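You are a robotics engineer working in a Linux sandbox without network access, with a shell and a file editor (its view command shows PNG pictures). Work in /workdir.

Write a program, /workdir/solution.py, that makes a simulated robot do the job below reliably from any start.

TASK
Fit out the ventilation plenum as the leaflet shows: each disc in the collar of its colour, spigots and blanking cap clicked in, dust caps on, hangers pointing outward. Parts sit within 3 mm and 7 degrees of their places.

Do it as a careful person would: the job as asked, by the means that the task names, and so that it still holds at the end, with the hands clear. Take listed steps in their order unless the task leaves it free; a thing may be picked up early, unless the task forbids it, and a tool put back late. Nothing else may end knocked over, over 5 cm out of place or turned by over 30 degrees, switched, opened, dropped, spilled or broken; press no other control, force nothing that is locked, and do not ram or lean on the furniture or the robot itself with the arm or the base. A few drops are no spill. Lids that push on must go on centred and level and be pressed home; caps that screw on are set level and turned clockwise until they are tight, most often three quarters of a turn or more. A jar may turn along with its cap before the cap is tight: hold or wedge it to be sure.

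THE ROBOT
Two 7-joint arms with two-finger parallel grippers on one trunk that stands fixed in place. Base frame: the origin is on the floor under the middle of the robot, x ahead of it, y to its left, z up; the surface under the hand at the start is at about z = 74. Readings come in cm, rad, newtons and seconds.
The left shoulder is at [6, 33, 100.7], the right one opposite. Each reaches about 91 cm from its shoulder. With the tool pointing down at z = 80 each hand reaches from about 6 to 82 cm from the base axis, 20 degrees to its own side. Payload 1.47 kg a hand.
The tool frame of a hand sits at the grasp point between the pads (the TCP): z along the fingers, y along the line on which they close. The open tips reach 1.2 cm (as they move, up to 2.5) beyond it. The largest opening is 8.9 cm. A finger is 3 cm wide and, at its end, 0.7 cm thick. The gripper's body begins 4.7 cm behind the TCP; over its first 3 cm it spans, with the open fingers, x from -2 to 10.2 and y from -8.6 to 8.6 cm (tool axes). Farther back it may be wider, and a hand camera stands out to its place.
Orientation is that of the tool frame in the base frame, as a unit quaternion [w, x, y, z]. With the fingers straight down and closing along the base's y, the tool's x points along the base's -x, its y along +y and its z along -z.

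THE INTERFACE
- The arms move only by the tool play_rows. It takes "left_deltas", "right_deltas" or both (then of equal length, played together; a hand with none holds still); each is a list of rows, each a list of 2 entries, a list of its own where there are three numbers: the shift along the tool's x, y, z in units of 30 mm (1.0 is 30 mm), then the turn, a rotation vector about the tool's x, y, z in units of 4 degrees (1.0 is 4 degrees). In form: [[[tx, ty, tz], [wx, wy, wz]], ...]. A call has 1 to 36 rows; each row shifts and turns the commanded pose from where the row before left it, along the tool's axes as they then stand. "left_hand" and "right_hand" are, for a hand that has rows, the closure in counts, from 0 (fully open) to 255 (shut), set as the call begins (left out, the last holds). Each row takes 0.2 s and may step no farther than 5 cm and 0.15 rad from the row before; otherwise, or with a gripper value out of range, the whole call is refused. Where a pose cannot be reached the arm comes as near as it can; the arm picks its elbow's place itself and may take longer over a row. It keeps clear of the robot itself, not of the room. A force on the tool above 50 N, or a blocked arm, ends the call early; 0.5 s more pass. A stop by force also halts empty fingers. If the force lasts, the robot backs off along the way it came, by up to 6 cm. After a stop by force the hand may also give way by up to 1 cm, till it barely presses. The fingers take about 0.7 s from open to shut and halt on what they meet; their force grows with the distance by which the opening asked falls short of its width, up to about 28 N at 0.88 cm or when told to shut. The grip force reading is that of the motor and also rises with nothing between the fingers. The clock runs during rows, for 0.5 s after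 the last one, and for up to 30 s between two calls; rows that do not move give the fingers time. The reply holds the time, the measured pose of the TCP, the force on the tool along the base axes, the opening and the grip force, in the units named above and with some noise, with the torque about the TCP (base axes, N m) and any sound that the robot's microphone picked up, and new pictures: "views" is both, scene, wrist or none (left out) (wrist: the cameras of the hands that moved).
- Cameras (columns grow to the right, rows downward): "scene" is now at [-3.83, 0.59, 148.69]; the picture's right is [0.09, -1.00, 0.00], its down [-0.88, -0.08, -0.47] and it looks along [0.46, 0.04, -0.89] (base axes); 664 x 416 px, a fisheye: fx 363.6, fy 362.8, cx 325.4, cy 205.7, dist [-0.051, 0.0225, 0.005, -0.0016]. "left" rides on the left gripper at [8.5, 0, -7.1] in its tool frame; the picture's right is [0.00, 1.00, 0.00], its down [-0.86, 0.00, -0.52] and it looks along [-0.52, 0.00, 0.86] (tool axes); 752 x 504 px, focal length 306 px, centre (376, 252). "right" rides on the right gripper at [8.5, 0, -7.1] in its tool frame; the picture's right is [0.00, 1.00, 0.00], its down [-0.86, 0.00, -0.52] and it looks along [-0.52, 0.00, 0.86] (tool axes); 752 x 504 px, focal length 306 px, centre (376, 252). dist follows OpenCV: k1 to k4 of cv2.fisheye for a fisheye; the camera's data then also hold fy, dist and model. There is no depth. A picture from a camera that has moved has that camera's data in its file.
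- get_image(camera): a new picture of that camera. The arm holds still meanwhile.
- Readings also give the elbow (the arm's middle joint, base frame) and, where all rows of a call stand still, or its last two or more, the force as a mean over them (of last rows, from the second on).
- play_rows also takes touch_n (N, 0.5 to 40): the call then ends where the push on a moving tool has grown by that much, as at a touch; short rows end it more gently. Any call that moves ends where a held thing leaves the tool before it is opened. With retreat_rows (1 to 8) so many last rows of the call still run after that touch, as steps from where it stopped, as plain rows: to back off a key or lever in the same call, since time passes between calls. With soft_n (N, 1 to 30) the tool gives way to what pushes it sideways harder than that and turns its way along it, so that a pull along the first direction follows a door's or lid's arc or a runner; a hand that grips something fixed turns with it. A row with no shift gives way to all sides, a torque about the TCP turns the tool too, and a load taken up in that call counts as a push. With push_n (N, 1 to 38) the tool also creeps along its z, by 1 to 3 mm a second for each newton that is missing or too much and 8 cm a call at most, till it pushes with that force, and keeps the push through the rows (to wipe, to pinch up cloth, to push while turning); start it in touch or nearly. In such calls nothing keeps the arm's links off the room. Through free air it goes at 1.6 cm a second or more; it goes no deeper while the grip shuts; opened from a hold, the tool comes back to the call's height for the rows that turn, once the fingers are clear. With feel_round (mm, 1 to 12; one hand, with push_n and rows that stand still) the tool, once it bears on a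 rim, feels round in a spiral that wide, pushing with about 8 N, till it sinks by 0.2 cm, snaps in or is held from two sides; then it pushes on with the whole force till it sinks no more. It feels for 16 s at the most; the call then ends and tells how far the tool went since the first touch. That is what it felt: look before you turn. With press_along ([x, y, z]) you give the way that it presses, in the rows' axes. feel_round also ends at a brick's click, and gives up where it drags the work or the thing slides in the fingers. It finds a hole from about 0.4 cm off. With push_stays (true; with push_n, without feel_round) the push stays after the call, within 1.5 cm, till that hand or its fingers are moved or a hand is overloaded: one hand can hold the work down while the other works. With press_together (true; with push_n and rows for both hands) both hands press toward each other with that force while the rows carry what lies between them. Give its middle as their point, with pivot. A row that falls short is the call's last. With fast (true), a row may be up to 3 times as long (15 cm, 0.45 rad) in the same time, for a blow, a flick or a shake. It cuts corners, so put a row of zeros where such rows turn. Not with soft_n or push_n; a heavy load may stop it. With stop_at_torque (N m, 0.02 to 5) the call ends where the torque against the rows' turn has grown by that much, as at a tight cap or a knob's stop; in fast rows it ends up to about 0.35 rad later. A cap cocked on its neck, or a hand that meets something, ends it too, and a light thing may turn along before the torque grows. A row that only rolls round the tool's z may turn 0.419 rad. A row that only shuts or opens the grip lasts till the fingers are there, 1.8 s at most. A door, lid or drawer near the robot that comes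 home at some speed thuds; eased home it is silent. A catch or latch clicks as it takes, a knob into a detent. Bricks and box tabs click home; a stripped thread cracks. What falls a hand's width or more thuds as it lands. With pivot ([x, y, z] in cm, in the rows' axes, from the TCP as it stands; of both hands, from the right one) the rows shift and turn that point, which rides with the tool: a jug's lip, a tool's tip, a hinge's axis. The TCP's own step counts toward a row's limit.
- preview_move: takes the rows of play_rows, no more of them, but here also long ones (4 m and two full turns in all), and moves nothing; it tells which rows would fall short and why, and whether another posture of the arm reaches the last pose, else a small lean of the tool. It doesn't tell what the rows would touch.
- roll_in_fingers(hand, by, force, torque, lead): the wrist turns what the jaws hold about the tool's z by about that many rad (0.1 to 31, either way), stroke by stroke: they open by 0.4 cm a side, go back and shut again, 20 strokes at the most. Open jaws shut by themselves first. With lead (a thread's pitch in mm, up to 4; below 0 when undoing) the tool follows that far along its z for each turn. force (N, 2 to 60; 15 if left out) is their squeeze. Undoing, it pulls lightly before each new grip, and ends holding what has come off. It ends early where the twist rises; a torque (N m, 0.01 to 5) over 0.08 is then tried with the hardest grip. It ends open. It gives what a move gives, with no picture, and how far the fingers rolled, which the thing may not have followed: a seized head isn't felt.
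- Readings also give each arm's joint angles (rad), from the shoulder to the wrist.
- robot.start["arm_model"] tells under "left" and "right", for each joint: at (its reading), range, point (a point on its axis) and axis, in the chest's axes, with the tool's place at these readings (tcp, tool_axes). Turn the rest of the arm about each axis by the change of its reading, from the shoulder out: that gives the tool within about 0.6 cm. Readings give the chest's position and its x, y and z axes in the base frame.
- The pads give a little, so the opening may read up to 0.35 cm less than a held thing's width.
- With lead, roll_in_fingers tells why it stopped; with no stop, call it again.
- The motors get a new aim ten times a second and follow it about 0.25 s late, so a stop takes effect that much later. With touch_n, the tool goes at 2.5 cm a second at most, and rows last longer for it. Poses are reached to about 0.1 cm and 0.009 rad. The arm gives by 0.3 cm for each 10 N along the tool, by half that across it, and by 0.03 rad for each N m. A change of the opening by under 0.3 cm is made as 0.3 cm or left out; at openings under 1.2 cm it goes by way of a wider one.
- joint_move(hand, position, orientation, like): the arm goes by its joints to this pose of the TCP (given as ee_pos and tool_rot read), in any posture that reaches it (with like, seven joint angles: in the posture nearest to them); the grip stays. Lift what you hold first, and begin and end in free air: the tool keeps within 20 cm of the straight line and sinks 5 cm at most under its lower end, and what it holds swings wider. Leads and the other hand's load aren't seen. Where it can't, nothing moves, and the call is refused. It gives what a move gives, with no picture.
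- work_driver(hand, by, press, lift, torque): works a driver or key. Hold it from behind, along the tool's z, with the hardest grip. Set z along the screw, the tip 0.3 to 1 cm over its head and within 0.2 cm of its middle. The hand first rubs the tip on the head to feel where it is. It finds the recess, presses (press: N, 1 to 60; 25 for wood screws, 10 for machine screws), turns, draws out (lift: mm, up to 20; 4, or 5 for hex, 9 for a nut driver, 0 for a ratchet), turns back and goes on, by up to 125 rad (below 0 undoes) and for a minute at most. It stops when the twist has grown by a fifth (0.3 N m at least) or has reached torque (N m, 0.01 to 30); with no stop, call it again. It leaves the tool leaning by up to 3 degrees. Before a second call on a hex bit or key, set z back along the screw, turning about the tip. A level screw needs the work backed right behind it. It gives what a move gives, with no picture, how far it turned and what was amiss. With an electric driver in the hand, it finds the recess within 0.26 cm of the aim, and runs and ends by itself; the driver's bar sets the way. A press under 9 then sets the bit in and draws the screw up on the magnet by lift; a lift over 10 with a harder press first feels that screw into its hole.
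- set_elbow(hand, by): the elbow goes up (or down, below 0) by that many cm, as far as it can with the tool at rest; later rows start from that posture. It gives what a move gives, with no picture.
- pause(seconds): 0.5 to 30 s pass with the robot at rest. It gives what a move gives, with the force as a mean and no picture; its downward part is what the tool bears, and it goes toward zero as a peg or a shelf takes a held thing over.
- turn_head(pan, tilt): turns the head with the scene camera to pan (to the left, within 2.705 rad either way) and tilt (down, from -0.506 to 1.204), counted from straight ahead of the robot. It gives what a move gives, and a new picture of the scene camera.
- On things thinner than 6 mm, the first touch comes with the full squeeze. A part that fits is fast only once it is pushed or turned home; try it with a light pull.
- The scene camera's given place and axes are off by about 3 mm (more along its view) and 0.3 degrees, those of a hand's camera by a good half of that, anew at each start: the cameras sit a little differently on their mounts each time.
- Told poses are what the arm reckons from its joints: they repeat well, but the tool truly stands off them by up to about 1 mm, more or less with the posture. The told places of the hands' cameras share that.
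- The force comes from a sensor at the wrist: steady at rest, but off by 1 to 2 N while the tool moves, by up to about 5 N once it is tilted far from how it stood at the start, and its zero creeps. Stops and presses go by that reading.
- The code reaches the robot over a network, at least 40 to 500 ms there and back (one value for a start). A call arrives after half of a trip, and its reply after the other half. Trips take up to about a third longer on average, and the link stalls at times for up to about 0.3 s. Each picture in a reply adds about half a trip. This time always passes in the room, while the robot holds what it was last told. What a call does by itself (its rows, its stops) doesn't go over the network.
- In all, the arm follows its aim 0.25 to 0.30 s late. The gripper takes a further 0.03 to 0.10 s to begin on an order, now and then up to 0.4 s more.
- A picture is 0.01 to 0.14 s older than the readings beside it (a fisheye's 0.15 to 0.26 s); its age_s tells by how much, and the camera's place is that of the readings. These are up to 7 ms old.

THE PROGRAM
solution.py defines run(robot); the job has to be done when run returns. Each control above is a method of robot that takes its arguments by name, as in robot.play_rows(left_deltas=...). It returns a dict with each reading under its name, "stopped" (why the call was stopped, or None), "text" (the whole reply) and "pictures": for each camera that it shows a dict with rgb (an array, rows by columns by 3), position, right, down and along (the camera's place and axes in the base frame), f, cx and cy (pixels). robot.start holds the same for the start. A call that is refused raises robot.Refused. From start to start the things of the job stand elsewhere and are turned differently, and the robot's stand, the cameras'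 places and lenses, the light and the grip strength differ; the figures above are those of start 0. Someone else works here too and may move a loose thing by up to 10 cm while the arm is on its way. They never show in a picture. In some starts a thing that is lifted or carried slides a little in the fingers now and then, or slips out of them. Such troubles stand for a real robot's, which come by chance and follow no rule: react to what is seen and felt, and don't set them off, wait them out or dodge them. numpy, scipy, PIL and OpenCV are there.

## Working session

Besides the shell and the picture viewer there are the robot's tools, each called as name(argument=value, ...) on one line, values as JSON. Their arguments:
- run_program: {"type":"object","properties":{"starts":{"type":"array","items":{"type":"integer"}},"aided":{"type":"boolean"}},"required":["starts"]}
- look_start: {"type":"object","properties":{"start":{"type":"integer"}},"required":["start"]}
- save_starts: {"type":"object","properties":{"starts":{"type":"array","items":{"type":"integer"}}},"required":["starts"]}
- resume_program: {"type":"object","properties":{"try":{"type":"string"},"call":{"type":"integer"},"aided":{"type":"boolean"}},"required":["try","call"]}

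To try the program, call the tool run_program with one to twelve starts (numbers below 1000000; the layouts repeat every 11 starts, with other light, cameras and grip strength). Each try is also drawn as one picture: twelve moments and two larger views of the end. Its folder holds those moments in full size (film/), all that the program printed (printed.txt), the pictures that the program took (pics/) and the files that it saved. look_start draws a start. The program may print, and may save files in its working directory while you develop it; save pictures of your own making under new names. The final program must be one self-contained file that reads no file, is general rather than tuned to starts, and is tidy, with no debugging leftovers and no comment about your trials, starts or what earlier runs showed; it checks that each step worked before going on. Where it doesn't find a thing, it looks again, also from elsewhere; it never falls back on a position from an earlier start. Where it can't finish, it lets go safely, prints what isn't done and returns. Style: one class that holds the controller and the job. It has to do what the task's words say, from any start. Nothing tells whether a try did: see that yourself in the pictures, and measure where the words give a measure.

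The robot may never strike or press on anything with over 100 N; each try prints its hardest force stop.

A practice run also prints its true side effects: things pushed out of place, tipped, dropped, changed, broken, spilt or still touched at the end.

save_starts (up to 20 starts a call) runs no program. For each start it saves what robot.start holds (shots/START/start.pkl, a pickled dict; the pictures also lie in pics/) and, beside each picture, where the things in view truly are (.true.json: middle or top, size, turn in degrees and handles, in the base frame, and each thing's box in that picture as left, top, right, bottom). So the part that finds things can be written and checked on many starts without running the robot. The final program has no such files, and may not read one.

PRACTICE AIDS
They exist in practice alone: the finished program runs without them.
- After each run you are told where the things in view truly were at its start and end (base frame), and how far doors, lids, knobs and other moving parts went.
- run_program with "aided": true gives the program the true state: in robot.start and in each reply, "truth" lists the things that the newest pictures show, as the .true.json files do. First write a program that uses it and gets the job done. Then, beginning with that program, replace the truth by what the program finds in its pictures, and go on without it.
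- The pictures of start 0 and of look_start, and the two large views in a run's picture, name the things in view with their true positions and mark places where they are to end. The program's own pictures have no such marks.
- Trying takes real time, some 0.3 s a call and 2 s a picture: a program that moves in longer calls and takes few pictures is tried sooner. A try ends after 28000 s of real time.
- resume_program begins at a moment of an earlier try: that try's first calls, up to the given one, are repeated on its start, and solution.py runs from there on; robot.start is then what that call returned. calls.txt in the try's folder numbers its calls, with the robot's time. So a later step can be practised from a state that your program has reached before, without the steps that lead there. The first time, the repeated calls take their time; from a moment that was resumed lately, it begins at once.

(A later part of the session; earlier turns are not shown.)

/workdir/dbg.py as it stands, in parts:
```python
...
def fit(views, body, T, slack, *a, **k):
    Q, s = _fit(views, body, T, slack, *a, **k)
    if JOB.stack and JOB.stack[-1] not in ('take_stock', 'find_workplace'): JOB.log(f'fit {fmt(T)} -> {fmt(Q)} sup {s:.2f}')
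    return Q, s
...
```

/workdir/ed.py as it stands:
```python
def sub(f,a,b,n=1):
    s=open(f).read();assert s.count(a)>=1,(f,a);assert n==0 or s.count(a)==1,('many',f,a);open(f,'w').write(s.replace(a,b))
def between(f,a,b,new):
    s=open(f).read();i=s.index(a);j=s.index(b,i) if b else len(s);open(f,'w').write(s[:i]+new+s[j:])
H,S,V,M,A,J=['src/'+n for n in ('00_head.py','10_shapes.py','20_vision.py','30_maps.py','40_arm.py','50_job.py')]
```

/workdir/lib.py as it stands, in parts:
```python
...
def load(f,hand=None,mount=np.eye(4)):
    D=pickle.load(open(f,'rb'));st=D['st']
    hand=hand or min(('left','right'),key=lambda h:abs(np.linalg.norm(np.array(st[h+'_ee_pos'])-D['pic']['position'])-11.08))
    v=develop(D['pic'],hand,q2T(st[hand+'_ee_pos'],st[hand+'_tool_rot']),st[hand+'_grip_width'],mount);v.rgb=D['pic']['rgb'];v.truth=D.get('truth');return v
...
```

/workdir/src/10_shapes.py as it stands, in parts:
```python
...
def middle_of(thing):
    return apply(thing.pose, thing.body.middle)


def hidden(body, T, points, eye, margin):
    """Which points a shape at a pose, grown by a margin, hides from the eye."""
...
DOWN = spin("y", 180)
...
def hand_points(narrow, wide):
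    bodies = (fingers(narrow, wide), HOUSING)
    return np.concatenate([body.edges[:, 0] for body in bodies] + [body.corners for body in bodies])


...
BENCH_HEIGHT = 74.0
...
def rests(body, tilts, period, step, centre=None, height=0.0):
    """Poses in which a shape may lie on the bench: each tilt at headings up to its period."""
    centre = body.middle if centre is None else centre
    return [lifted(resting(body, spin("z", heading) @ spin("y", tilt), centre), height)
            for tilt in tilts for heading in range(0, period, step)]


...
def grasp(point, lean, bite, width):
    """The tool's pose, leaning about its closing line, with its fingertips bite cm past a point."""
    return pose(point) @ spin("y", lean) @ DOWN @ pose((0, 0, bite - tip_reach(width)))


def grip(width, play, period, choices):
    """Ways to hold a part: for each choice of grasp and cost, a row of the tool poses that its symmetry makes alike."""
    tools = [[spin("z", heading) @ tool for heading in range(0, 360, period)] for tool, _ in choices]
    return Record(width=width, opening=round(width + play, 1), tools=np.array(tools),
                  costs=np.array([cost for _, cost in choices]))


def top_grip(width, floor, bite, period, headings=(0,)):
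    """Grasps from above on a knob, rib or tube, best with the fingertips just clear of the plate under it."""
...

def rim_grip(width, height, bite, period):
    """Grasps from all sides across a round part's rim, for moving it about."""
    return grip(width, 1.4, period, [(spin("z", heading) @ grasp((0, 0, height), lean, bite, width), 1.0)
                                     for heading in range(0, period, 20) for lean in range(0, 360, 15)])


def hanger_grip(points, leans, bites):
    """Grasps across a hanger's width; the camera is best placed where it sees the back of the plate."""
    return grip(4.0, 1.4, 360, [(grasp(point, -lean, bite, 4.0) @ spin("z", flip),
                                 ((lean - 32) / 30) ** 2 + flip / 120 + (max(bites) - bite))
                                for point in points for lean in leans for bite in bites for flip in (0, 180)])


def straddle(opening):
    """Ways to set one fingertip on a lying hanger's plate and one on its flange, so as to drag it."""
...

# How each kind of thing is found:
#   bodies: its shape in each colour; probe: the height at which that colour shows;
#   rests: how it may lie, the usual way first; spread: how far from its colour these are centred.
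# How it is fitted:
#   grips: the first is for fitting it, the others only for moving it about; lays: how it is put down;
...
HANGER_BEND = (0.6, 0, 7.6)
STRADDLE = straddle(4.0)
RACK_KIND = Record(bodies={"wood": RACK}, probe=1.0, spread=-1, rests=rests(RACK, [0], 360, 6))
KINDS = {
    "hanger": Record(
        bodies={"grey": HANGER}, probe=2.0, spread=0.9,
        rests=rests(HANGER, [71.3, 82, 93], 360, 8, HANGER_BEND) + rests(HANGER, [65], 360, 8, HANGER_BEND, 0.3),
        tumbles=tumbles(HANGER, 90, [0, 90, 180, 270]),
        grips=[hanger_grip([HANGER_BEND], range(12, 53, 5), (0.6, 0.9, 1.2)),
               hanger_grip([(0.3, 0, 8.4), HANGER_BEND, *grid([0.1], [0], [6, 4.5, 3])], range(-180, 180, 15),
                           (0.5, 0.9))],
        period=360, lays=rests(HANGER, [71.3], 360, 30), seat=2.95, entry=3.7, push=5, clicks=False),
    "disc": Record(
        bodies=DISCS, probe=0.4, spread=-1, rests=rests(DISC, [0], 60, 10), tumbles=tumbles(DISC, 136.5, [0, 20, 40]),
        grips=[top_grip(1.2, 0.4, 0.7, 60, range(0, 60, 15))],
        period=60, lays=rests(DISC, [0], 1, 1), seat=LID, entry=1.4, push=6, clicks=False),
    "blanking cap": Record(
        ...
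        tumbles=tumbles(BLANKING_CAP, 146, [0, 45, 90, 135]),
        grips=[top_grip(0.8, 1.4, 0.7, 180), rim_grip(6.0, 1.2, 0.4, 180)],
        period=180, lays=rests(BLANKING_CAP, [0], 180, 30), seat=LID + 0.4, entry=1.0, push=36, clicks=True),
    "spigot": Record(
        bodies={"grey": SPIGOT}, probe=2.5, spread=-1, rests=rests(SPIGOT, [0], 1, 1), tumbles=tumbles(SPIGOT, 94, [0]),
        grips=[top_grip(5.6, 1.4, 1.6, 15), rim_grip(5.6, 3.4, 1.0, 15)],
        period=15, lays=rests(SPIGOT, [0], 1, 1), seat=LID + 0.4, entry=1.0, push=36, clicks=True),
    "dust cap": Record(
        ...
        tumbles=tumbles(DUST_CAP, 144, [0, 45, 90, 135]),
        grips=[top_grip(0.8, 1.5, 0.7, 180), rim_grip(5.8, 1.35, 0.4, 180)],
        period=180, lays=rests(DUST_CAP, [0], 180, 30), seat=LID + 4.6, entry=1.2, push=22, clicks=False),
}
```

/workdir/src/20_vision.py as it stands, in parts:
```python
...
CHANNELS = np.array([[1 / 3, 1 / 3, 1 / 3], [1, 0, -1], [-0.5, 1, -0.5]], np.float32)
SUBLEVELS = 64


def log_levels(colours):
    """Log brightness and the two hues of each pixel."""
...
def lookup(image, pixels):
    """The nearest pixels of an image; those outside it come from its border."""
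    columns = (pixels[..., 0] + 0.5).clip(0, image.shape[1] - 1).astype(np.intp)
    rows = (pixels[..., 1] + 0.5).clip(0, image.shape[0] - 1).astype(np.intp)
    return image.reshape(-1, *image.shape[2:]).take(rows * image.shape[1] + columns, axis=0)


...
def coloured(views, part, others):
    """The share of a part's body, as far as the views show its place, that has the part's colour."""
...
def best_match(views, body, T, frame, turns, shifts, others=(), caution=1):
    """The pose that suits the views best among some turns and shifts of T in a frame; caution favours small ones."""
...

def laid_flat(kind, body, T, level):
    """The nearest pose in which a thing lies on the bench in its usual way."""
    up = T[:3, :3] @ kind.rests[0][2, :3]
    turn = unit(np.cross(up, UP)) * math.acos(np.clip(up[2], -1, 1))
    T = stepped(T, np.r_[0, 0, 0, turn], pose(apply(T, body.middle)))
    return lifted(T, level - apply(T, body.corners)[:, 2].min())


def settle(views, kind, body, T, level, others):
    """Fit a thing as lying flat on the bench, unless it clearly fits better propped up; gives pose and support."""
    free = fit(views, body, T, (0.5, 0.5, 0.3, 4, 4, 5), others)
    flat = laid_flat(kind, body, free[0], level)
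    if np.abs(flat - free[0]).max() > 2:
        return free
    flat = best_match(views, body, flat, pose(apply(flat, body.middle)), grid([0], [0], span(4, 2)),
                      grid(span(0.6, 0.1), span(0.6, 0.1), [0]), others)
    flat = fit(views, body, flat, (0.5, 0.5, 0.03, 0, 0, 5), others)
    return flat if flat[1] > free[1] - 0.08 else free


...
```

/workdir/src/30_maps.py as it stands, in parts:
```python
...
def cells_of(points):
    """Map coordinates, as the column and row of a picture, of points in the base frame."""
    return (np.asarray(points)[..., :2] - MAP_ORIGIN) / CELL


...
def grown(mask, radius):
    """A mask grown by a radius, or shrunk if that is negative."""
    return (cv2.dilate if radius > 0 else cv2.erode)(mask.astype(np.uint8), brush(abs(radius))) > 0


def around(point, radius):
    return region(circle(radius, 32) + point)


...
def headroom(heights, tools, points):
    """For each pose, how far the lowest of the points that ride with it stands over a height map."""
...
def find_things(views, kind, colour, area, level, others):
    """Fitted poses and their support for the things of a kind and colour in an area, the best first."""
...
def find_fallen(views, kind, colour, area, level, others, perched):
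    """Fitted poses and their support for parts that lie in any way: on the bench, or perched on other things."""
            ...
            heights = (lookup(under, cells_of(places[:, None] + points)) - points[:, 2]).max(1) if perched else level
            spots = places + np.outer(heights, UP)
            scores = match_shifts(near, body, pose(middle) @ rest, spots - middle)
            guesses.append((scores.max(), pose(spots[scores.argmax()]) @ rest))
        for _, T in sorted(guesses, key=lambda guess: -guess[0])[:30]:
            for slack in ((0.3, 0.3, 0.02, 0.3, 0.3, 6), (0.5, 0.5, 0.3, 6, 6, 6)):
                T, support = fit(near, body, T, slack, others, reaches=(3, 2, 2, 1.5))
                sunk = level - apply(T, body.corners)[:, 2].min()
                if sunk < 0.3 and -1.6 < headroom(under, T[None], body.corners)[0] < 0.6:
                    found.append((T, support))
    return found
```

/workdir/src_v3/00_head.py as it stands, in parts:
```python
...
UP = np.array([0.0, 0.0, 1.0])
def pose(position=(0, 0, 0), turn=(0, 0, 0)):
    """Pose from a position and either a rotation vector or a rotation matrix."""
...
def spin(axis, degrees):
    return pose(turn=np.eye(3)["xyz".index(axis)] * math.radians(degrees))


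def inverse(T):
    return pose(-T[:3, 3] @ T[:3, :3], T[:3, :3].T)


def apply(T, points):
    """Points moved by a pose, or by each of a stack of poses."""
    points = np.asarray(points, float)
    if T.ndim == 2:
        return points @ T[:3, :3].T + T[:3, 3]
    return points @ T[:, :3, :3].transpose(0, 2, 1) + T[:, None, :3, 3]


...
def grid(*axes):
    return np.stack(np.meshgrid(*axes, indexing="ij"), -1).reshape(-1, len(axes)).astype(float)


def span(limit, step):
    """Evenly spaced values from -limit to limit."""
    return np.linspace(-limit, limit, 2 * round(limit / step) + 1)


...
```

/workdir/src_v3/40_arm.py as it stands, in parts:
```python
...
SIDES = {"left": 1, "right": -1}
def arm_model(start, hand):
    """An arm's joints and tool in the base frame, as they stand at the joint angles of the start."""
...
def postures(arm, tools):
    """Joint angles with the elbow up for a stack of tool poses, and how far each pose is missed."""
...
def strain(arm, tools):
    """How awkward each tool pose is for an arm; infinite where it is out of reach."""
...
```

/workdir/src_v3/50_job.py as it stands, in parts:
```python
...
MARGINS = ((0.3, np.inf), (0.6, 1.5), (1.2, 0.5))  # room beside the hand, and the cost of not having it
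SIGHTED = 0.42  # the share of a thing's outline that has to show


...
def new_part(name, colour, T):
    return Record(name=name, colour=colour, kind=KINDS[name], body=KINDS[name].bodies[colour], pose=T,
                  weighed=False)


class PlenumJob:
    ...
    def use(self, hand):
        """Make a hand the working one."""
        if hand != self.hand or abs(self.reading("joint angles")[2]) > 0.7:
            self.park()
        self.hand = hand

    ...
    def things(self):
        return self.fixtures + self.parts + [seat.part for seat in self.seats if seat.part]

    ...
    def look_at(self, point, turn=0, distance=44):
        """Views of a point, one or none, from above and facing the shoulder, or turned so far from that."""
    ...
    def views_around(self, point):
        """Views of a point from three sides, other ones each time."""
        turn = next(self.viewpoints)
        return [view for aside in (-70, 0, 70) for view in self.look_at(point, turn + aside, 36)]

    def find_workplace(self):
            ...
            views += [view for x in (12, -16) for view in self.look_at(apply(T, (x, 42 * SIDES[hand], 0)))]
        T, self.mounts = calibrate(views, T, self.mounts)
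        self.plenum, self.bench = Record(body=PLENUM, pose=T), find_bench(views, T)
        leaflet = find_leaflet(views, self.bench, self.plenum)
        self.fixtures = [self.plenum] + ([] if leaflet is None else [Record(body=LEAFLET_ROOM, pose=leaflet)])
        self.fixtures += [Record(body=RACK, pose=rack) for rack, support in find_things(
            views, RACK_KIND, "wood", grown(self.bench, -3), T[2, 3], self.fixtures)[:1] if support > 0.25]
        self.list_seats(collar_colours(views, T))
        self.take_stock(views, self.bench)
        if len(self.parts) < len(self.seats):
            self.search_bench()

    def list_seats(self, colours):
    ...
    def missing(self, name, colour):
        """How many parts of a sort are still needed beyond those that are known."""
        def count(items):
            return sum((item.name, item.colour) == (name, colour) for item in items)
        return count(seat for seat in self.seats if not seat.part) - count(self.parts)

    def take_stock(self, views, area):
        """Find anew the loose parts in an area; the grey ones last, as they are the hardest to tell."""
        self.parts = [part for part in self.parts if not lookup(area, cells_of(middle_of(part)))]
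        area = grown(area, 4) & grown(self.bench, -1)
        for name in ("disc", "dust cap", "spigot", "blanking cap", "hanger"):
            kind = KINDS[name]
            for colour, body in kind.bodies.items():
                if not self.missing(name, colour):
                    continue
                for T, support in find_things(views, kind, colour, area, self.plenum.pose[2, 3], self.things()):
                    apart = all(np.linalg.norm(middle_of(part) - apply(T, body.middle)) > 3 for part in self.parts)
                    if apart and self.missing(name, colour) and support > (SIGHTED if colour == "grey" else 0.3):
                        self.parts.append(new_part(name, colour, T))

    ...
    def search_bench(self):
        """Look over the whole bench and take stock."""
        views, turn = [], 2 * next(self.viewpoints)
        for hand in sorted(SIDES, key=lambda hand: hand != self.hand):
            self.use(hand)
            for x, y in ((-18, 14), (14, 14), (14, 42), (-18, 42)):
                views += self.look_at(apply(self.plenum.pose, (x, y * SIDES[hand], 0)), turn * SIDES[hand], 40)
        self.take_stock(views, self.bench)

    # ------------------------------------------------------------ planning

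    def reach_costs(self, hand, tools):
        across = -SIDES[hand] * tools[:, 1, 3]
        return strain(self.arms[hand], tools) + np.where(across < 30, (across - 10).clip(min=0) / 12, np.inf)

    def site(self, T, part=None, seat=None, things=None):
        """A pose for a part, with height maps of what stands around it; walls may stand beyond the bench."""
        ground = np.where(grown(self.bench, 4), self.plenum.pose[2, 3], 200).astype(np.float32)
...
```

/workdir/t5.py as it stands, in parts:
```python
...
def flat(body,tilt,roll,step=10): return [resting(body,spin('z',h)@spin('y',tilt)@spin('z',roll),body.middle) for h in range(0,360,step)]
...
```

```bash
cd /workdir && cat fall.py t3.py lib.py exp_drop.py sm.py; ls runs; cat bench.py tplan.py
```

```text
from lib import *
GH=shape(tube(2.2, 0, (-2, 1.5)))
def cases(dirs=('runs/016_start4','runs/016_start5','runs/016_start6')):
    for d in dirs:
        D=pickle.load(open(min(glob.glob(d+'/state_*.pkl'),key=lambda f:int(f.split('_')[-1][:-4])),'rb'))
        bench=np.unpackbits(D['bench']).reshape(MAP_SIZE)>0
        M=metas(d);groups={}
        for m in M:
            for s in m['stack']:
                if s.startswith('DROPPED'): groups.setdefault(s,[]).append(m)
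        for s,ms in groups.items():
            name,colour,mode,x,y=s[8:].split('|');p=np.array([float(x),float(y),74.])
            others=[Record(body=b,pose=f.pose) for b,f in zip((PLENUM,LEAFLET_ROOM,RACK),D['fixtures'])]
            th=ms[-1]['things'][len(others):]
            for nm,T in th:
                if nm: 
                    q=min([q for q in D['parts'] if q.name==nm],key=lambda q:gap(q.pose,T));others.append(new_part(nm,q.colour,T))
                elif gap(T,pose(p))>.1: others.append(Record(body=GH,pose=T))
            truth={tuple(np.round(t['centre'],0)):t for m in ms for t in m['truth'] or [] if name in t['name'] and (name!='disc' or colour in t['name'])}
            truth=[t for t in truth.values() if all(np.linalg.norm(middle_of(o)-t['centre'])>2.5 for o in others[3:])]
            yield Record(d=d,n=ms[0]['n'],name=name,colour=colour,mode=mode,p=p,others=others,bench=bench,ms=ms,truth=truth,level=D['fixtures'][0].pose[2,3],views=lambda d=d,ms=ms:[mview(d,m) for m in ms])
def report(c,found,vs,dt,ims):
    body=KINDS[c.name].bodies[c.colour];s=f'{c.d[-1]}/{c.n} {c.colour} {c.name} {c.mode} {dt:.1f}s: '
    for T,sup in found[:3]:
        m=apply(T,body.middle if c.name!='hanger' else [1.5,0,4.25]);s+=f'[{m[0]:.1f},{m[1]:.1f},{m[2]:.1f} t{tilt_of(T):.0f} s{sup:.2f} c{coloured(vs,new_part(c.name,c.colour,T),c.others):.2f}] '
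    print(s,'TRUE',[(t['centre'],t['tilt']) for t in c.truth],flush=True)
    v=vs[len(vs)//2]
    if found:
        near=clearest(vs,apply(found[0][0],body.middle),c.others,1);v=near[0] if near else v
        im=draw(v,[(body,found[0][0])],None,250,250,2,c.others)
    else: im=draw(v,[],project(v,c.p),250,250,.5)
    cv2.putText(im,f"{c.d[-1]}/{c.n} {c.name} {found[0][1] if found else 0:.2f}",(2,14),0,.45,(255,255,0),1);ims.append(im)
from fall import *
if __name__=='__main__':
    ims=[];k=int(sys.argv[1]);only=sys.argv[2:]
    for i,c in enumerate(cases()):
        if i%2!=k or only and not any(o in c.name or o==f'{c.d[-1]}/{c.n}' for o in only): continue
        vs=c.views();t0=time.process_time()
        found=find_fallen(vs,KINDS[c.name],c.colour,around(c.p,28)&c.bench,c.level,c.others,False)
        if max([f[1] for f in found]+[0])<.55: found+=find_fallen(vs,KINDS[c.name],c.colour,around(c.p,28)&c.bench,c.level,c.others,True)
        found.sort(key=lambda f:-f[1])
        out=[]
        for T,s in found:
            if all(np.linalg.norm((T-U)[:3,3])>1 or np.linalg.norm((T-U)[:3,2])>.15 for U,_ in out): out.append((T,s))
        report(c,out,vs,time.process_time()-t0,ims)
    sheet(f'v{k}.png',ims,6)
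import glob,pickle,os,time,sys
exec(''.join(open(f).read() for f in sorted(glob.glob('/workdir/src/*.py'))))
np.set_printoptions(precision=2,suppress=True,linewidth=200)
def q2T(p,q):
    q=np.array(q,float);q/=np.linalg.norm(q);s=np.linalg.norm(q[1:]);return pose(p,q[1:]/max(s,1e-12)*2*math.atan2(s,q[0]))
def load(f,hand=None,mount=np.eye(4)):
    D=pickle.load(open(f,'rb'));st=D['st']
    hand=hand or min(('left','right'),key=lambda h:abs(np.linalg.norm(np.array(st[h+'_ee_pos'])-D['pic']['position'])-11.08))
    v=develop(D['pic'],hand,q2T(st[hand+'_ee_pos'],st[hand+'_tool_rot']),st[hand+'_grip_width'],mount);v.rgb=D['pic']['rgb'];v.truth=D.get('truth');return v
def draw(v,items,c=None,w=400,h=400,S=3,others=(),mask=False):
    c=project(v,apply(items[0][1],items[0][0].middle)) if c is None else np.array(c)
    rgb=v.rgb.copy()
    if mask: rgb[~v.free,2]=120
    M=np.array([[S,0,w/2-c[0]*S],[0,S,h/2-c[1]*S]]);im=cv2.warpAffine(rgb,M,(w,h),flags=cv2.INTER_CUBIC)
    for b,T in items:
        t=edge_terms(v,b,T,others,1.5)
        for u,s in zip(project(v,t.points),t.support):
            q=np.int32(np.round(M@[u[0],u[1],1]))
            if 0<=q[0]<w-1 and 0<=q[1]<h-1: im[q[1]:q[1]+2,q[0]:q[0]+2]=(0,255,255) if s>.4 else (255,0,255)
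    return im
def sheet(f,ims,cols):
    ims=list(ims)+[ims[0]*0]*(-len(ims)%cols)
    cv2.imwrite(f,np.vstack([np.hstack(ims[i:i+cols]) for i in range(0,len(ims),cols)])[:,:,::-1])
def yaw(T): return math.degrees(math.atan2(T[1,0],T[0,0]))
def truth_pose(t):
    n=t['name'];b=DISC if 'disc' in n else DUST_CAP if 'dust' in n else BLANKING_CAP if 'black' in n else SPIGOT if 'spig' in n else HANGER
    R=spin('z',t['yaw'])@spin('y',t['tilt']);return b,pose(t['centre'])@R@pose(-(b.middle if b is not HANGER else np.array([1.5,0,4.25])))
def metas(d):
    out=[];f=open(d+'/meta.pkl','rb')
    while True:
        try: out.append(dict(pickle.load(f),i=len(out)))
        except EOFError: return out
def mview(d,m):
    import json
    f=min(glob.glob(f"{d}/pics/*_{m['hand']}.json"),key=lambda f:np.abs(np.array(json.load(open(f))['position'])-m['pic']['position']).sum()*100+abs(int(os.path.basename(f).split('_')[0])-m['n'])*.01)[:-4]+'png'
    pic=dict(m['pic'],rgb=cv2.imread(f)[:,:,::-1].copy());v=develop(pic,m['hand'],m['tool'],m['opening'],m['mounts'][m['hand']]);v.rgb=pic['rgb'];v.truth=m['truth']
    if m['hand'] in m['levels']: sort_colours(v,m['levels'][m['hand']])
    return v
def topview(v,T,r=3.2,S=50):
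    g=(grid(np.arange(2*r*S),np.arange(2*r*S))/S-r)[:,::-1];P=apply(T,np.column_stack([g[:,0],-g[:,1],np.zeros(len(g))]));n=int(2*r*S)
    return cv2.remap(v.rgb,project(v,P).reshape(n,n,2).astype(np.float32),None,cv2.INTER_CUBIC)

# ======== experiment: let parts go on purpose, to collect pictures of tumbled parts
def drops(self):
    self.find_workplace()
    rng = np.random.default_rng(int(abs(self.plenum.pose[1, 3]) * 10))
    ghosts = []
    for name in ('hanger', 'disc', 'blanking cap', 'spigot', 'dust cap'):
        for _ in range(7):
            loose = [p for p in self.parts if p.name == name]
            if not loose: break
            try:
                if self.doubt is not None: self.look_around([])
                loose = [p for p in self.parts if p.name == name]
                if not loose: break
                part = loose[0]; source = self.site(part.pose, part)
                plan = self.route(source, source, part.kind.grips)
                if plan.cost == np.inf:
                    self.parts = [p for p in self.parts if p is not part]; self.fixtures.append(part); continue
                self.pick(plan); self.rise(8)
            except self.setbacks as x:
                print('setback', x); continue
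            mode = rng.choice(['bench', 'bench', 'bench', 'plenum', 'rack' if len(self.fixtures) > 2 else 'plenum'])
            side = SIDES[self.hand]
            if mode == 'bench':
                spots = [s for s in itertools.islice(self.free_spots(), 25) if s[1] * side > -5 and s[0] > 40] or list(itertools.islice(self.free_spots(), 3))
                p = spots[rng.integers(len(spots))].copy(); angle = rng.choice([75, 95, 110])
            elif mode == 'plenum': p = apply(self.plenum.pose, (rng.uniform(-9, 9), rng.uniform(-3, 14) * side, 0)); angle = 0
            else: p = apply(self.fixtures[2].pose, (rng.uniform(-4, 4), rng.uniform(-8, 8), 0)); angle = 0
            inward = self.arms[self.hand].points[0] - p
            heading = math.degrees(math.atan2(-inward[1], -inward[0]))
            T = pose((p[0], p[1], 87)) @ spin('z', heading) @ spin('y', -angle) @ spin('z', 180) @ DOWN
            try:
                U = self.raised([pose((p[0], p[1], 90)) @ spin('z', heading + 180) @ DOWN])[0]
                self.travel(U)
                T = self.raised([T])[0]
                if angle: self.follow([way_between(self.tool(), lifted(T, 5))]); self.follow([way_between(self.tool(), T)])
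                self.log(f'DROP {name} {part.colour} {mode} angle {angle} at {p} tool {fmt(self.tool())}')
                held, self.held = self.held, None
                self.play([STILL] * 4, 8.8); self.rise(8)
                if angle: self.follow([way_between(self.tool(), lifted(U, 10))])
            except self.setbacks as x:
                print('setback', x); self.held = None
            if mode != 'bench': self.fixtures.append(Record(body=shape(block((-5, 5), (-5, 5), (0, 14.5 if mode == 'plenum' else 9))), pose=pose(p)))
            self.stack.append(f'DROPPED {name}|{part.colour}|{mode}|{p[0]:.1f}|{p[1]:.1f}')
            try: self.views_around(np.r_[p[:2], 74])
            except self.setbacks as x: print('setback', x)
            self.stack.pop()
            ts = [t for t in self.truth or [] if name in t['name'] and np.hypot(*(np.array(t['centre'][:2]) - p[:2])) < 14 and (name != 'disc' or part.colour in t['name'])]
            self.log('LANDED ' + '; '.join(f"{t['name']} {t['centre']} y{t['yaw']} t{t['tilt']}" for t in ts))
            if mode != 'bench': self.fixtures.pop()
            for t in ts:
                if all(np.linalg.norm(middle_of(q) - t['centre']) > 2.5 for q in self.parts):
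                    self.fixtures.append(Record(body=shape(tube(3.6, 0, (-3, 3.3))), pose=pose(t['centre'])))
            self.doubt = None
            self.seats.remove(self.open_seats(part)[0])
    self.park()
Debug.run = drops
import sys,re
for d in sys.argv[1:]:
    print('==',d);line=''
    for l in open(d+'/log.txt'):
        s=l[12:].strip();n=l[:4].strip()
        if s.startswith('pick('):
            print(line);m=re.search(r'plan\((\S+) (\w)\w+ (\w+ [\w ]+?) \((\S+?),(\S+?),.*-> \((\S+?),(\S+?),.*\) (\w+) w(\S+) lean (\d+)',s);g=m.groups();line=f"{n} {g[1]} {g[2]} c{g[0]} ({float(g[3]):.0f},{float(g[4]):.0f}) {g[7] if g[7]=='VIA' else ''} L{g[9]}"
        elif s.startswith('fit'): line+=' s'+s.split('sup ')[1][1:]
        elif s.startswith('drag('): print(line);line=n+' '+s[:110]
        elif 'SLIDE err' in s:
            m=re.search(r'err \[(.*)\] yaw (\S+) tilt (\S+)',s);e=[round(float(x)*10,1) for x in m.group(1).split()];line+=f" prior{e}".replace(', ',',') if 2.5<max(map(abs,e))<40 else ''
        elif 'TRUE err' in s:
            m=re.search(r'TRUE err \[(.*)\] yaw (\S+) tilt (\S+)',s);e=[round(float(x)*10) for x in m.group(1).split()];line+='' if max(map(abs,e))>40 else f" {'H' if 'in_hand' in s else 'E'}{e}".replace(', ',',')+(f'y{m.group(2)}' if 'spig' not in line else '')+(f't{m.group(3)}' if m.group(3) not in('0.0/0',) else '')
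        elif s.startswith('!!'): line+=' '+s[:90]
        elif 'feel_round' in s: line+=' FEEL'+(re.search(r'touch: (\[.*?\])',s) or [0,''])[1]
        elif 'push_n=3' in s: line+=' P'+('!' if 'snap' in s else '?')
        elif s.startswith(('look_around','search_bench','put_aside','is_fast','recover','= is_fast')): line+=' '+s[:30]
        elif 'limit at' in s or 'REFUSED' in s or 'blocked' in s: line+=' <<'+s[-100:]+'>>'
    print(line)
002_start1
003_start0
004_start0
005_start0
005_start1
005_start10
005_start2
005_start3
005_start4
005_start5
005_start6
005_start7
005_start8
005_start9
006_start0
007_start4
007_start5
008_start4
009_start1
009_start10
009_start2
009_start3
009_start6
009_start9
010_start2
011_start2
012_start2
013_start2
014_start2
015_start0
015_start1
015_start2
015_start7
015_start8
016_start4
016_start5
016_start6
from lib import *
import itertools
class R: Refused=KeyError
def survey(d):
    """job with fixtures + survey views + truth list for a run dir"""
    k=int(d.split('start')[1]);r=R();r.start=pickle.load(open(f'shots/{k%11}/start.pkl','rb'));J=PlenumJob(r)
    if '005_' in d:
        vs=[load(f) for f in sorted(glob.glob(d+'/s_*.pkl'))]+[J.view_from(r.start['pictures'][h],h) for h in SIDES]
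        for h in SIDES:
            b=bench_level([v for v in vs if v.hand==h])
            for v in vs:
                if v.hand==h: sort_colours(v,b)
        T,m=calibrate(vs,find_plenum(vs),J.mounts);T2,J.bench,L,rack,cols,_=pickle.load(open(f'w{k}.pkl','rb'))
        J.plenum=Record(body=PLENUM,pose=T);J.fixtures=[J.plenum,Record(body=LEAFLET_ROOM,pose=L),Record(body=RACK,pose=rack)];J.list_seats(cols)
    else:
        f=min(glob.glob(d+'/state_*.pkl'),key=lambda f:int(f.split('_')[-1][:-4]));D=pickle.load(open(f,'rb'))
        vs=[mview(d,dict(m,mounts=D['mounts'],levels=D['levels'])) for m in metas(d) if m['n']<=D['n']]
        for h in SIDES:
            import json
            pic=json.load(open(f'{d}/pics/000_{h}.json'));pic=dict(pic,rgb=cv2.imread(f'{d}/pics/000_{h}.png')[:,:,::-1].copy())
            try:
                told=pose(pic['position'],np.array([pic[a] for a in ('right','down','along')]).T);tool=told@inverse(inverse(vs[0].tool)@vs[0].told)
                v=develop(pic,h,tool,8.88,D['mounts'][h]);v.rgb=pic['rgb'];sort_colours(v,D['levels'][h]);vs.append(v)
            except KeyError as e: print('no',e,pic.keys())
        J.fixtures=D['fixtures'];J.plenum=J.fixtures[0];J.seats=D['seats'];J.bench=np.unpackbits(D['bench']).reshape(MAP_SIZE)>0;J.mounts=D['mounts']
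    truth={}
    for v in vs:
        for t in getattr(v,'truth',None) or []: truth[(t['name'],round(t['centre'][0]/1.),round(t['centre'][1]/1.))]=t
    return J,vs,list(truth.values())
def hanger_errors(parts,truth):
    out=[]
    for t in truth:
        if 'hanger' not in t['name']: continue
        hs=[p for p in parts if p.name=='hanger']
        if not hs: out.append('MISSED');continue
        p=min(hs,key=lambda p:np.linalg.norm(apply(p.pose,[1.5,0,4.25])-t['centre']));e=apply(p.pose,[1.5,0,4.25])-t['centre']
        dy=(yaw(p.pose)-t['yaw']+180)%360-180
        out.append(f"{'BAD ' if np.linalg.norm(e)>.8 or abs(tilt_of(p.pose)-t['tilt'])>6 else ''}{np.round(t['centre'][:2])} e{np.round(e,1)} y{dy:.0f} t{tilt_of(p.pose):.0f}/{t['tilt']}")
    return out
DIRS=sorted(glob.glob('runs/005_*'))+sorted(glob.glob('runs/007_*'))+sorted(glob.glob('runs/009_*'))
if __name__=='__main__':
    for d in sys.argv[1:] or DIRS:
        J,vs,truth=survey(d);t0=time.time();J.take_stock(vs,J.bench)
        miss=[(s.colour,s.name) for s in J.seats if J.missing(s.name,s.colour)]
        print(d[5:],len(J.parts),set(miss) or '',' | '.join(hanger_errors(J.parts,truth)),f'{time.time()-t0:.0f}s',flush=True)
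from lib import *
# offline: survey from saved pictures, then plan the whole job with instant moves
class R: Refused=KeyError
def world(k):
    f=f'/workdir/w{k}.pkl';st=pickle.load(open(f'shots/{k}/start.pkl','rb'));r=R();r.start=st;J=PlenumJob(r)
    if not os.path.exists(f):
        vs=[load(f) for f in sorted(glob.glob(f'runs/005_start{k}/s_*.pkl'))]+[J.view_from(st['pictures'][h],h) for h in SIDES]
        for h in SIDES:
            b=bench_level([v for v in vs if v.hand==h])
            for v in vs:
                if v.hand==h: sort_colours(v,b)
        T,m=calibrate(vs,find_plenum(vs),J.mounts);T[2,3]=74;J.plenum=Record(body=PLENUM,pose=T);J.bench=find_bench(vs,T);L=find_leaflet(vs,J.bench,J.plenum)
        J.fixtures=[J.plenum,Record(body=LEAFLET_ROOM,pose=L)];rack=find_things(vs,RACK_KIND,'wood',grown(J.bench,-3),74,J.fixtures)[0];J.fixtures.append(Record(body=RACK,pose=rack[0]))
        cols=collar_colours(vs,T);J.list_seats(cols);J.take_stock(vs,J.bench);print(k,len(J.parts),'rack',rack[1])
        pickle.dump((T,J.bench,L,rack[0],cols,[(p.name,p.colour,p.pose) for p in J.parts]),open(f,'wb'));J=PlenumJob(r)
    T,J.bench,L,rack,cols,parts=pickle.load(open(f,'rb'));J.plenum=Record(body=PLENUM,pose=T);J.fixtures=[J.plenum,Record(body=LEAFLET_ROOM,pose=L),Record(body=RACK,pose=rack)];J.list_seats(cols)
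    J.parts=[new_part(n,c,P) for n,c,P in parts]
    for h,s in SIDES.items(): J.state[h+'_ee_pos']=[31,38*s,111];J.state[h+'_tool_rot']=quaternion_of(spin('z',180)@DOWN)
    return J
def scramble(seed):
    rng=np.random.default_rng(seed);J=world(seed%11);P=J.plenum.pose[:3,3].copy()
    sh=np.r_[rng.choice([42.5,47.5,52.5,57.5,57.5,62.5]),rng.choice([-6,-1,4,9,14]),74]-P;sh[2]=0
    for f in J.fixtures+J.seats: f.pose=pose(sh)@f.pose
    P+=sh;J.fixtures[1].pose=pose(P+(rng.uniform(21.5,26.5),rng.uniform(-9,9),0))@spin('z',rng.uniform(-9,9))
    J.bench=region(grid((-21,44.5),(-65,65))+P[:2]);parts=J.parts;J.parts=[]
    for p in parts:
        h=height_map(J.things(),np.float32(0))
        for _ in range(5000):
            if p.name=='hanger':
                c=J.fixtures[2].pose[:3,3]+(*rng.normal(0,(13,12)),0);T=pose((*c[:2],74))@spin('z',rng.uniform(0,360))@p.kind.rests[0];o=apply(T,p.body.edges[:,0])
                if (lookup(h,cells_of(o))<o[:,2]).all() and o[:,0].min()>P[0]-20 and np.hypot(c[0]-6,abs(c[1])-33)<76 and lookup(h,cells_of(apply(T,grid([0],span(2,.5),np.arange(9))))).max()<76: break
            else:
                c=P+(rng.uniform(-19,25),rng.uniform(-53,53),0);T=pose((*c[:2],74))@spin('z',rng.uniform(0,360));gapmin=3.4 if rng.random()<.1 else 6
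                if h[around(c,gapmin)].max()==0 and 22<np.hypot(c[0]-6,abs(c[1])-33)<78 and np.hypot(*c[:2])<95: break
        p.pose=T;J.parts.append(p)
    return J
def play(J,tag):
    t0=time.time();out=[];moves=0;fail=False
    for name in KINDS:
        for i in range(30):
            seats=[s for s in J.seats if s.name==name and not s.part]
            if not seats or not any(p.name==name for p in J.parts): break
            try: p=J.plan(seats)
            except RuntimeError: out.append(f'NOPLAN {name} {[q.pose[:3,3]-J.plenum.pose[:3,3] for q in J.parts if q.name==name]}');fail=True;break
            moves+=1;part=p.source.part;J.hand=p.hand;J.tried.append(part.pose@p.grasp)
            if p.grip is STRADDLE:
                m0=middle_of(part);part.pose=laid_flat(part.kind,part.body,p.moves[-1]@part.pose,74);part.weighed=False
                out.append(f"DRAG {p.hand[0]} {p.cost:.0f} {np.round(m0[:2])}->{np.round(middle_of(part)[:2])} turn {yaw(p.moves[-1]):.0f}");continue
            lean=180-tilt_of(part.pose@p.grasp)
            if p.cost>3.5 or not p.target.seat: out.append(f"{part.name[:4]} {p.hand[0]} {p.cost:.0f} ({part.pose[0,3]:.0f},{part.pose[1,3]:.0f}) L{lean:.0f}"+('' if p.target.seat else f' VIA w{p.grip.width}'))
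            part.pose=p.goal
            if p.target.seat: p.target.seat.part=part;J.parts=[q for q in J.parts if q is not part]
        else: out.append('LOOP');fail=True
        if fail: break
    print(tag,'FAIL' if fail else 'ok',moves,round(time.time()-t0),'s:',' | '.join(out[:14]),flush=True)
    if fail:
        h=height_map(J.things(),np.float32(74));im=cv2.applyColorMap(((h-74)*20).clip(0,255).astype(np.uint8),cv2.COLORMAP_VIRIDIS);c=cells_of(middle_of([q for q in J.parts if q.name==name][0]))
        cv2.imwrite(f'v/fail{tag}.png',cv2.warpAffine(im,np.float32([[3,0,200-3*c[0]],[0,3,200-3*c[1]]]),(400,400),flags=0))
if __name__=='__main__':
    for k in map(int,sys.argv[1:]): play(world(k) if k<11 else scramble(k),k)
```

```bash
cd /workdir && export OMP_NUM_THREADS=1 OPENBLAS_NUM_THREADS=1 && cat > u15.py <<'E'
from lib import *
st=pickle.load(open('shots/0/start.pkl','rb'))
for k,v in st['arm_model']['left'].items(): print(k,np.array(v))
arm=arm_model(st,'left')
for x in (35,50,65):
  for lean in (-75,-60,-40,0,40,60,75):
    T=pose((x,33,77))@spin('y',-lean)@spin('z',180)@DOWN
    a,m=postures(arm,T[None]);print(x,lean,T[:3,2],a[0],m,strain(arm,T[None]))
print(len(hand_points(5.6,7.0)))
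E
python3 u15.py; grep -h "DROP \|limit at\|short" runs/016_start4/log.txt | head -40
```

```text
at [ 1.18 -0.51 -0.78  2.09 -0.36  1.44 -2.63]
range [[-3.05  3.05]
 [-2.02  2.06]
 [-3.05  3.05]
 [-0.05  3.16]
 [-3.05  3.05]
 [-1.66  3.11]
 [-3.05  3.05]]
point [[ 6.   33.    0.  ]
 [ 6.   33.    0.  ]
 [ 0.58 46.15 25.61]
 [ 5.24 44.56 27.42]
 [36.98 29.74 29.93]
 [36.98 29.74 29.93]
 [43.6  26.04 20.22]]
axis [[ 0.    0.   -1.  ]
 [ 0.92  0.38  0.  ]
 [ 0.19 -0.45 -0.87]
 [ 0.42  0.84 -0.34]
 [-0.86  0.49  0.14]
 [ 0.49  0.87  0.  ]
 [-0.   -0.    1.  ]]
slides [False False False False False False False]
tcp [43.61 26.12  5.24]
tool_axes [[-1. -0. -0.]
 [-0.  1.  0.]
 [ 0.  0. -1.]]
35 -75 [-0.97  0.   -0.26] [-0.    0.88  0.    1.7  -0.    1.88 -0.  ] [0.] [0.]
35 -60 [-0.87  0.   -0.5 ] [-0.    0.65  0.    1.94 -0.    1.6  -0.  ] [0.] [0.]
35 -40 [-0.64  0.   -0.77] [-0.    0.35  0.    2.26 -0.    1.23 -0.  ] [0.] [0.02]
35 0 [-0.  0. -1.] [-0.   -0.13  0.    2.89  0.    0.39 -0.  ] [0.] [0.68]
35 40 [ 0.64  0.   -0.77] [-0.   -2.11  0.    3.88  0.    0.68 -0.  ] [0.] [inf]
35 60 [ 0.87  0.   -0.5 ] [ 0.   -1.95  0.    4.09  0.   -0.05 -0.  ] [0.] [inf]
35 75 [ 0.97  0.   -0.26] [ 0.   -2.06  0.    4.31  0.   -0.42 -0.  ] [0.] [inf]
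50 -75 [-0.97  0.   -0.26] [ 0.24  2.23  0.    0.95  0.51  3.75 -3.11] [47.35] [inf]
50 -60 [-0.87  0.   -0.5 ] [-0.    1.13  0.    1.03 -0.    2.03 -0.  ] [0.] [0.17]
50 -40 [-0.64  0.   -0.77] [-0.    0.75  0.    1.58 -0.    1.51 -0.  ] [0.] [0.]
50 0 [-0.  0. -1.] [-0.    0.26  0.    2.36  0.    0.52 -0.  ] [0.] [0.05]
50 40 [ 0.64  0.   -0.77] [-0.    0.4   0.    2.79 -0.   -0.75  0.  ] [0.] [inf]
50 60 [ 0.87  0.   -0.5 ] [-0.    0.8   0.    2.73 -0.   -1.44 -0.  ] [0.] [inf]
50 75 [ 0.97  0.   -0.26] [-0.    1.09  0.    2.57 -0.   -1.83 -0.  ] [0.] [inf]
65 -75 [-0.97  0.   -0.26] [-0.09  1.95  0.    0.95 -0.38  4.25  3.  ] [42.13] [inf]
65 -60 [-0.87  0.   -0.5 ] [ 0.13  1.92  0.    0.89  0.37  4.31 -3.08] [40.62] [inf]
65 -40 [-0.64  0.   -0.77] [-0.07  2.73  0.    0.45 -0.13  4.52  3.11] [44.66] [inf]
65 0 [-0.  0. -1.] [-0.    0.65  0.    1.72 -0.    0.77 -0.  ] [0.] [0.]
65 40 [ 0.64  0.   -0.77] [-0.    0.6   0.    2.28 -0.   -0.43  0.  ] [0.] [inf]
65 60 [ 0.87  0.   -0.5 ] [-0.    0.82  0.    2.29 -0.   -1.02  0.  ] [0.] [inf]
65 75 [ 0.97  0.   -0.26] [-0.    1.05  0.    2.17 -0.   -1.38  0.  ] [0.] [inf]
988
  39   95.3 DROP hanger grey plenum angle 0 at [50.76  3.19 74.03] tool (50.89,3.19,91.48 y39 t179.7)
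  58  135.4 DROP hanger grey bench angle 95 at [ 62.   -33.    74.03] tool (62.05,-33.00,90.20 y177 t84.8)
  93  211.1 DROP disc purple bench angle 110 at [59.   41.   74.03] tool (59.05,41.07,97.98 y-171 t70.1)
  96  218.4 . play left=[9] > l [ 59.04  41.06 100.28] F[-0.4, 0.1, -0.2] w8.76 q[ 0.1  1.  -0.9  0.6 -2.5 -1.7  2.9] e[ 32.  35. 114.] left hand out of reach, approached as far as the arm can: row 9 (row 9: joint 6 at its end (1 is at the shoulder); short by 0.2 cm and 0.052 rad)
  97  219.9  . play left=[7] left_hand=0 > l [ 58.88  40.74 100.13] F[-0.1, 0.2, 0.1] w8.79 q[-0.1  1.  -0.5  0.5 -2.8 -1.7  3. ] e[ 33.  37. 113.] left hand out of reach, approached as far as the arm can: row 2 (row 2: joint 5, 6, 7 at its end (1 is at the shoulder); short by 0.6 cm and 0.192 rad
 101  225.2  . play left=[6] left_hand=0 > l [60.97 42.98 99.43] F[-0.3, 0.5, 0.1] w8.76 q[ 0.4  1.3 -1.9  1.2 -1.7 -1.7  3.1] e[ 33.  25. 110.] left hand out of reach, approached as far as the arm can: row 4 (row 4: joint 6, 7 at its end (1 is at the shoulder); short by 0.9 cm and 0.279 rad)
 114  257.6 DROP disc yellow plenum angle 0 at [45.97  6.01 74.03] tool (45.88,6.03,92.16 y-34 t179.9)
 129  286.1 DROP disc blue rack angle 0 at [ 53.23 -12.07  74.  ] tool (53.25,-12.09,89.82 y-43 t179.5)
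 161  355.1 DROP spigot grey plenum angle 0 at [50.88  7.35 74.03] tool (50.91,7.38,92.87 y42 t179.8)
 178  391.9 DROP spigot grey plenum angle 0 at [39.62 -3.54 74.03] tool (39.66,-3.53,91.75 y41 t179.7)
 194  424.6 DROP spigot grey rack angle 0 at [ 53.15 -20.44  74.  ] tool (52.74,-19.71,90.03 y-48 t179.7)
 209  457.2 DROP spigot grey rack angle 0 at [ 56.64 -10.97  74.  ] tool (56.75,-10.93,89.75 y-41 t179.8)
 226  491.1 DROP spigot grey bench angle 95 at [59.   42.   74.03] tool (59.05,42.01,90.24 y-169 t84.9)
 253  544.5 DROP dust cap red rack angle 0 at [ 52.52 -14.82  74.  ] tool (52.56,-14.81,89.82 y-46 t179.8)
 270  579.7 DROP dust cap red rack angle 0 at [ 52.44 -22.45  74.  ] tool (52.49,-22.35,90.03 y13 t179.7)
 303  647.7 DROP dust cap red rack angle 0 at [ 53.05 -15.86  74.  ] tool (53.26,-15.85,89.78 y-46 t179.9)
```

```bash
cd /workdir && cp -r src src_v4 && cat > e3.py <<'E'
from ed import *
# ---- shapes
between(S,'def rim_grip(','def hanger_grip(','''def rim_grip(width, height, period):
    """Grasps from all sides across a round part's rim."""
    return grip(width, 1.4, period, [(spin("z", heading) @ grasp((0, 0, height), lean, bite, width), 2.2 - bite)
                                     for heading in range(0, period, 15) for lean in range(0, 360, 10)
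                                     for bite in (0.5, 1.2)])


def cross_grip(width, middles, closing, bite):
    """Grasps from all sides with the closing line along the part's x or z."""
    turn = spin("z", 90) if closing == "x" else spin("x", 90)
    return grip(width, 1.8, 360, [(pose(middle) @ turn @ grasp((0, 0, 0), lean, bite, width) @ spin("z", flip), 3.0)
                                  for middle in middles for lean in range(0, 360, 15) for flip in (0, 180)])


''')
sub(S,'''# How each kind of thing is found:''','''def fingertips(body, T):
    """Ways to set the shut fingertips on top of a part at a pose, so as to drag it."""
    middle = apply(T, body.middle)
    probes = middle + grid(span(0.7, 0.7), span(0.7, 0.7), np.arange(0, 4, 0.2))
    top = probes[hidden(body, T, probes, middle + 999 * UP, 0), 2].max(initial=middle[2])
    spot = inverse(T) @ pose((*middle[:2], top))
    return grip(0, 0, 360, [(spot @ spin("z", heading) @ grasp((0, 0, 0), lean, 0, 0), 3 + (lean / 20) ** 2)
                            for heading in range(0, 360, 20) for lean in range(-40, 41, 10)])


# How each kind of thing is found:''')
sub(S,'''#   rests: how it may lie, the usual way first; spread: how far from its colour these are centred.
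''','''#   rests: how it may lie, the usual way first; spread: how far from its colour these are centred;
#   tumbles: how it may lie after a fall.
''')
sub(S,'''                           (0.5, 0.9))],
        period=360, lays''','''                           (0.5, 0.9)),
               cross_grip(0.2, [(0.1, 0, 5.2)], "x", 0.3)],
        lays''')
sub(S,'''        grips=[top_grip(1.2, 0.4, 0.7, 60, range(0, 60, 15))],
        period=60, lays''','''        grips=[top_grip(1.2, 0.4, 0.7, 60, range(0, 60, 15)), rim_grip(5.0, 0.2, 60)],
        lays''')
sub(S,'''rim_grip(6.0, 1.2, 0.4, 180)],
        period=180, lays''','''rim_grip(6.0, 1.2, 180)],
        lays''')
sub(S,'''rim_grip(5.6, 3.4, 1.0, 15)],
        period=15, lays''','''rim_grip(5.6, 3.4, 15), cross_grip(5.4, [(0, 0, 2.7)], "z", 0.3)],
        lays''')
sub(S,'''rim_grip(5.8, 1.35, 0.4, 180)],
        period=180, lays''','''rim_grip(5.8, 1.35, 180)],
        lays''')
sub(S,'''STRADDLE = straddle(4.0)
''','''STRADDLE = straddle(4.0)
RELEASES = np.array([spin("z", heading) @ spin("y", lean) @ DOWN
                     for heading, lean in grid(np.arange(0, 360, 20), span(75, 5))])
''')
# ---- vision
sub(V,'''def laid_flat(''','''def askew(kind, T):
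    """By how many degrees a thing at a pose, or at each of a stack, is tilted from its usual way of lying."""
    return np.degrees(np.arccos(np.clip(T[..., 2, :3] @ kind.rests[0][2, :3], -1, 1)))


def laid_flat(''')
sub(V,'''    if np.abs(flat - free[0]).max() > 2:
''','''    if askew(kind, free[0]) > TUMBLED or abs(flat[2, 3] - free[0][2, 3]) > 2:
''')
sub(V,'''SUBLEVELS = 64
''','''SUBLEVELS = 64
SIGHTED, CERTAIN = 0.42, 0.55  # shares of a thing's outline that show
TUMBLED = 30  # the tilt from which a part no longer counts as merely propped up
''')
sub(J,'''SIGHTED = 0.42  # the share of a thing's outline that has to show
''','')
E
python3 e3.py && grep -n "period" src/*.py dbg.py | head -20; sed -n '/^def settle/,/^def calibrate/p' src_v3/20_vision.py
```

```text
src/10_shapes.py:152:def rests(body, tilts, period, step, centre=None, height=0.0):
src/10_shapes.py:153:    """Poses in which a shape may lie on the bench: each tilt at headings up to its period."""
src/10_shapes.py:156:            for tilt in tilts for heading in range(0, period, step)]
src/10_shapes.py:171:def grip(width, play, period, choices):
src/10_shapes.py:173:    tools = [[spin("z", heading) @ tool for heading in range(0, 360, period)] for tool, _ in choices]
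src/10_shapes.py:178:def top_grip(width, floor, bite, period, headings=(0,)):
src/10_shapes.py:185:    return grip(width, 1.3, period, choices)
src/10_shapes.py:188:def rim_grip(width, height, period):
src/10_shapes.py:190:    return grip(width, 1.4, period, [(spin("z", heading) @ grasp((0, 0, height), lean, bite, width), 2.2 - bite)
src/10_shapes.py:191:                                     for heading in range(0, period, 15) for lean in range(0, 360, 10)
dbg.py:46:        t = min(ts, key=lambda t: np.linalg.norm(c - t['centre'])); per = KINDS[name].period
def settle(views, kind, body, T, level, others):
    """Fit a thing as lying flat on the bench, unless it clearly fits better propped up; gives pose and support."""
    free = fit(views, body, T, (0.5, 0.5, 0.3, 4, 4, 5), others)
    flat = laid_flat(kind, body, free[0], level)
    if np.abs(flat - free[0]).max() > 2:
        return free
    flat = best_match(views, body, flat, pose(apply(flat, body.middle)), grid([0], [0], span(4, 2)),
                      grid(span(0.6, 0.1), span(0.6, 0.1), [0]), others)
    flat = fit(views, body, flat, (0.5, 0.5, 0.03, 0, 0, 5), others)
    return flat if flat[1] > free[1] - 0.08 else free


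def calibrate(views, T, mounts):
```

```bash
cd /workdir && cat > e4.py <<'E'
from ed import *
sub('dbg.py',"per = KINDS[name].period","per = {'hanger': 360, 'disc': 60, 'spigot': 15}.get(name, 180)")
# ---- maps
sub(M,'''                if sunk < 0.3 and -1.6 < headroom(under, T[None], body.corners)[0] < 0.6:
                    found.append((T, support))
    return found
''','''                if support > SIGHTED and sunk < 0.3 and -1.6 < headroom(under, T[None], body.corners)[0] < 0.6:
                    found.append((T, support))
    return [(T, support - 0.03) for T, support in found
            if coloured(views, Record(body=body, pose=T, colour=colour), others) > 0.7]
''')
# ---- job
sub(J,'''        self.take_stock(views, self.bench)
        if len(self.parts) < len(self.seats):
            self.search_bench()
''','''        self.take_stock(views, self.bench)
        if len(self.parts) < len(self.seats):
            self.take_stock(self.views_of_bench(), self.bench)
''')
between(J,'    def take_stock(','    # ------------------------------------------------------------ planning','''    def admit(self, name, colour, found, least):
        """Count the best of what was found among the loose parts, as far as such parts are missing."""
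        for T, support in sorted(found, key=lambda item: -item[1]):
            part = new_part(name, colour, T)
            apart = all(np.linalg.norm(middle_of(other) - middle_of(part)) > 3 for other in self.parts)
            if apart and support > least and self.missing(name, colour):
                self.parts.append(part)

    def take_stock(self, views, area, stale=0, fallen=None):
        """Find the missing parts in an area, the grey ones last, as they are the hardest to tell.

        What was known within the stale area is found anew. The kind that may have fallen is sought lying in any way.
        """
        self.parts = [part for part in self.parts if not lookup(area & stale, cells_of(middle_of(part)))]
        area, level = area & grown(self.bench, -1), self.plenum.pose[2, 3]
        for name in ("disc", "dust cap", "spigot", "blanking cap", "hanger"):
            for colour in KINDS[name].bodies:
                search = (views, KINDS[name], colour, area, level, self.things())
                if self.missing(name, colour):
                    found = find_things(*search) + (find_fallen(*search, False) if name == fallen else [])
                    self.admit(name, colour, found, SIGHTED if colour == "grey" else 0.3)
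                if self.missing(name, colour) and name == fallen:
                    self.admit(name, colour, find_fallen(*search, True), CERTAIN - 0.03)

    def look_in_seats(self, views, name):
        """Find missing parts of a kind that have fallen into an open seat; they count as loose."""
        kind = KINDS[name]
        for seat, colour in itertools.product(self.seats, kind.bodies):
            if seat.name == name and not seat.part and self.missing(name, colour):
                body, others = kind.bodies[colour], self.things()
                T = best_match(views, body, seat.pose, seat.pose, grid([0], [0], span(90, 10)),
                               grid([0], [0], np.arange(0, kind.entry + 0.5, 0.2)), others)
                T, support = fit(views, body, T, (0.3, 0.3, 0.3, 3, 3, 3), others)
                if coloured(views, new_part(name, colour, T), others) > 0.5:
                    self.admit(name, colour, [(T, support)], SIGHTED)

    def look_around(self, name):
        """Take stock around the place in doubt, where a part of this kind may have fallen."""
        point, self.doubt = np.r_[self.doubt[:2], BENCH_HEIGHT], None
        if point[1] * SIDES[self.hand] < -15:
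            self.use("left" if point[1] > 0 else "right")
        views = self.views_around(point)
        if len(views) > 1:
            self.take_stock(views, around(point, 26), around(point, 16), name)
            self.look_in_seats(views, name)

    def views_of_bench(self):
        """Views of the whole bench, other ones each time."""
        views, turn = [], 2 * next(self.viewpoints)
        for hand in sorted(SIDES, key=lambda hand: hand != self.hand):
            self.use(hand)
            for x, y in ((-18, 14), (14, 14), (14, 42), (-18, 42)):
                views += self.look_at(apply(self.plenum.pose, (x, y * SIDES[hand], 0)), turn * SIDES[hand], 40)
        return views

''')
E
python3 e4.py
```

```text
(no output)
```

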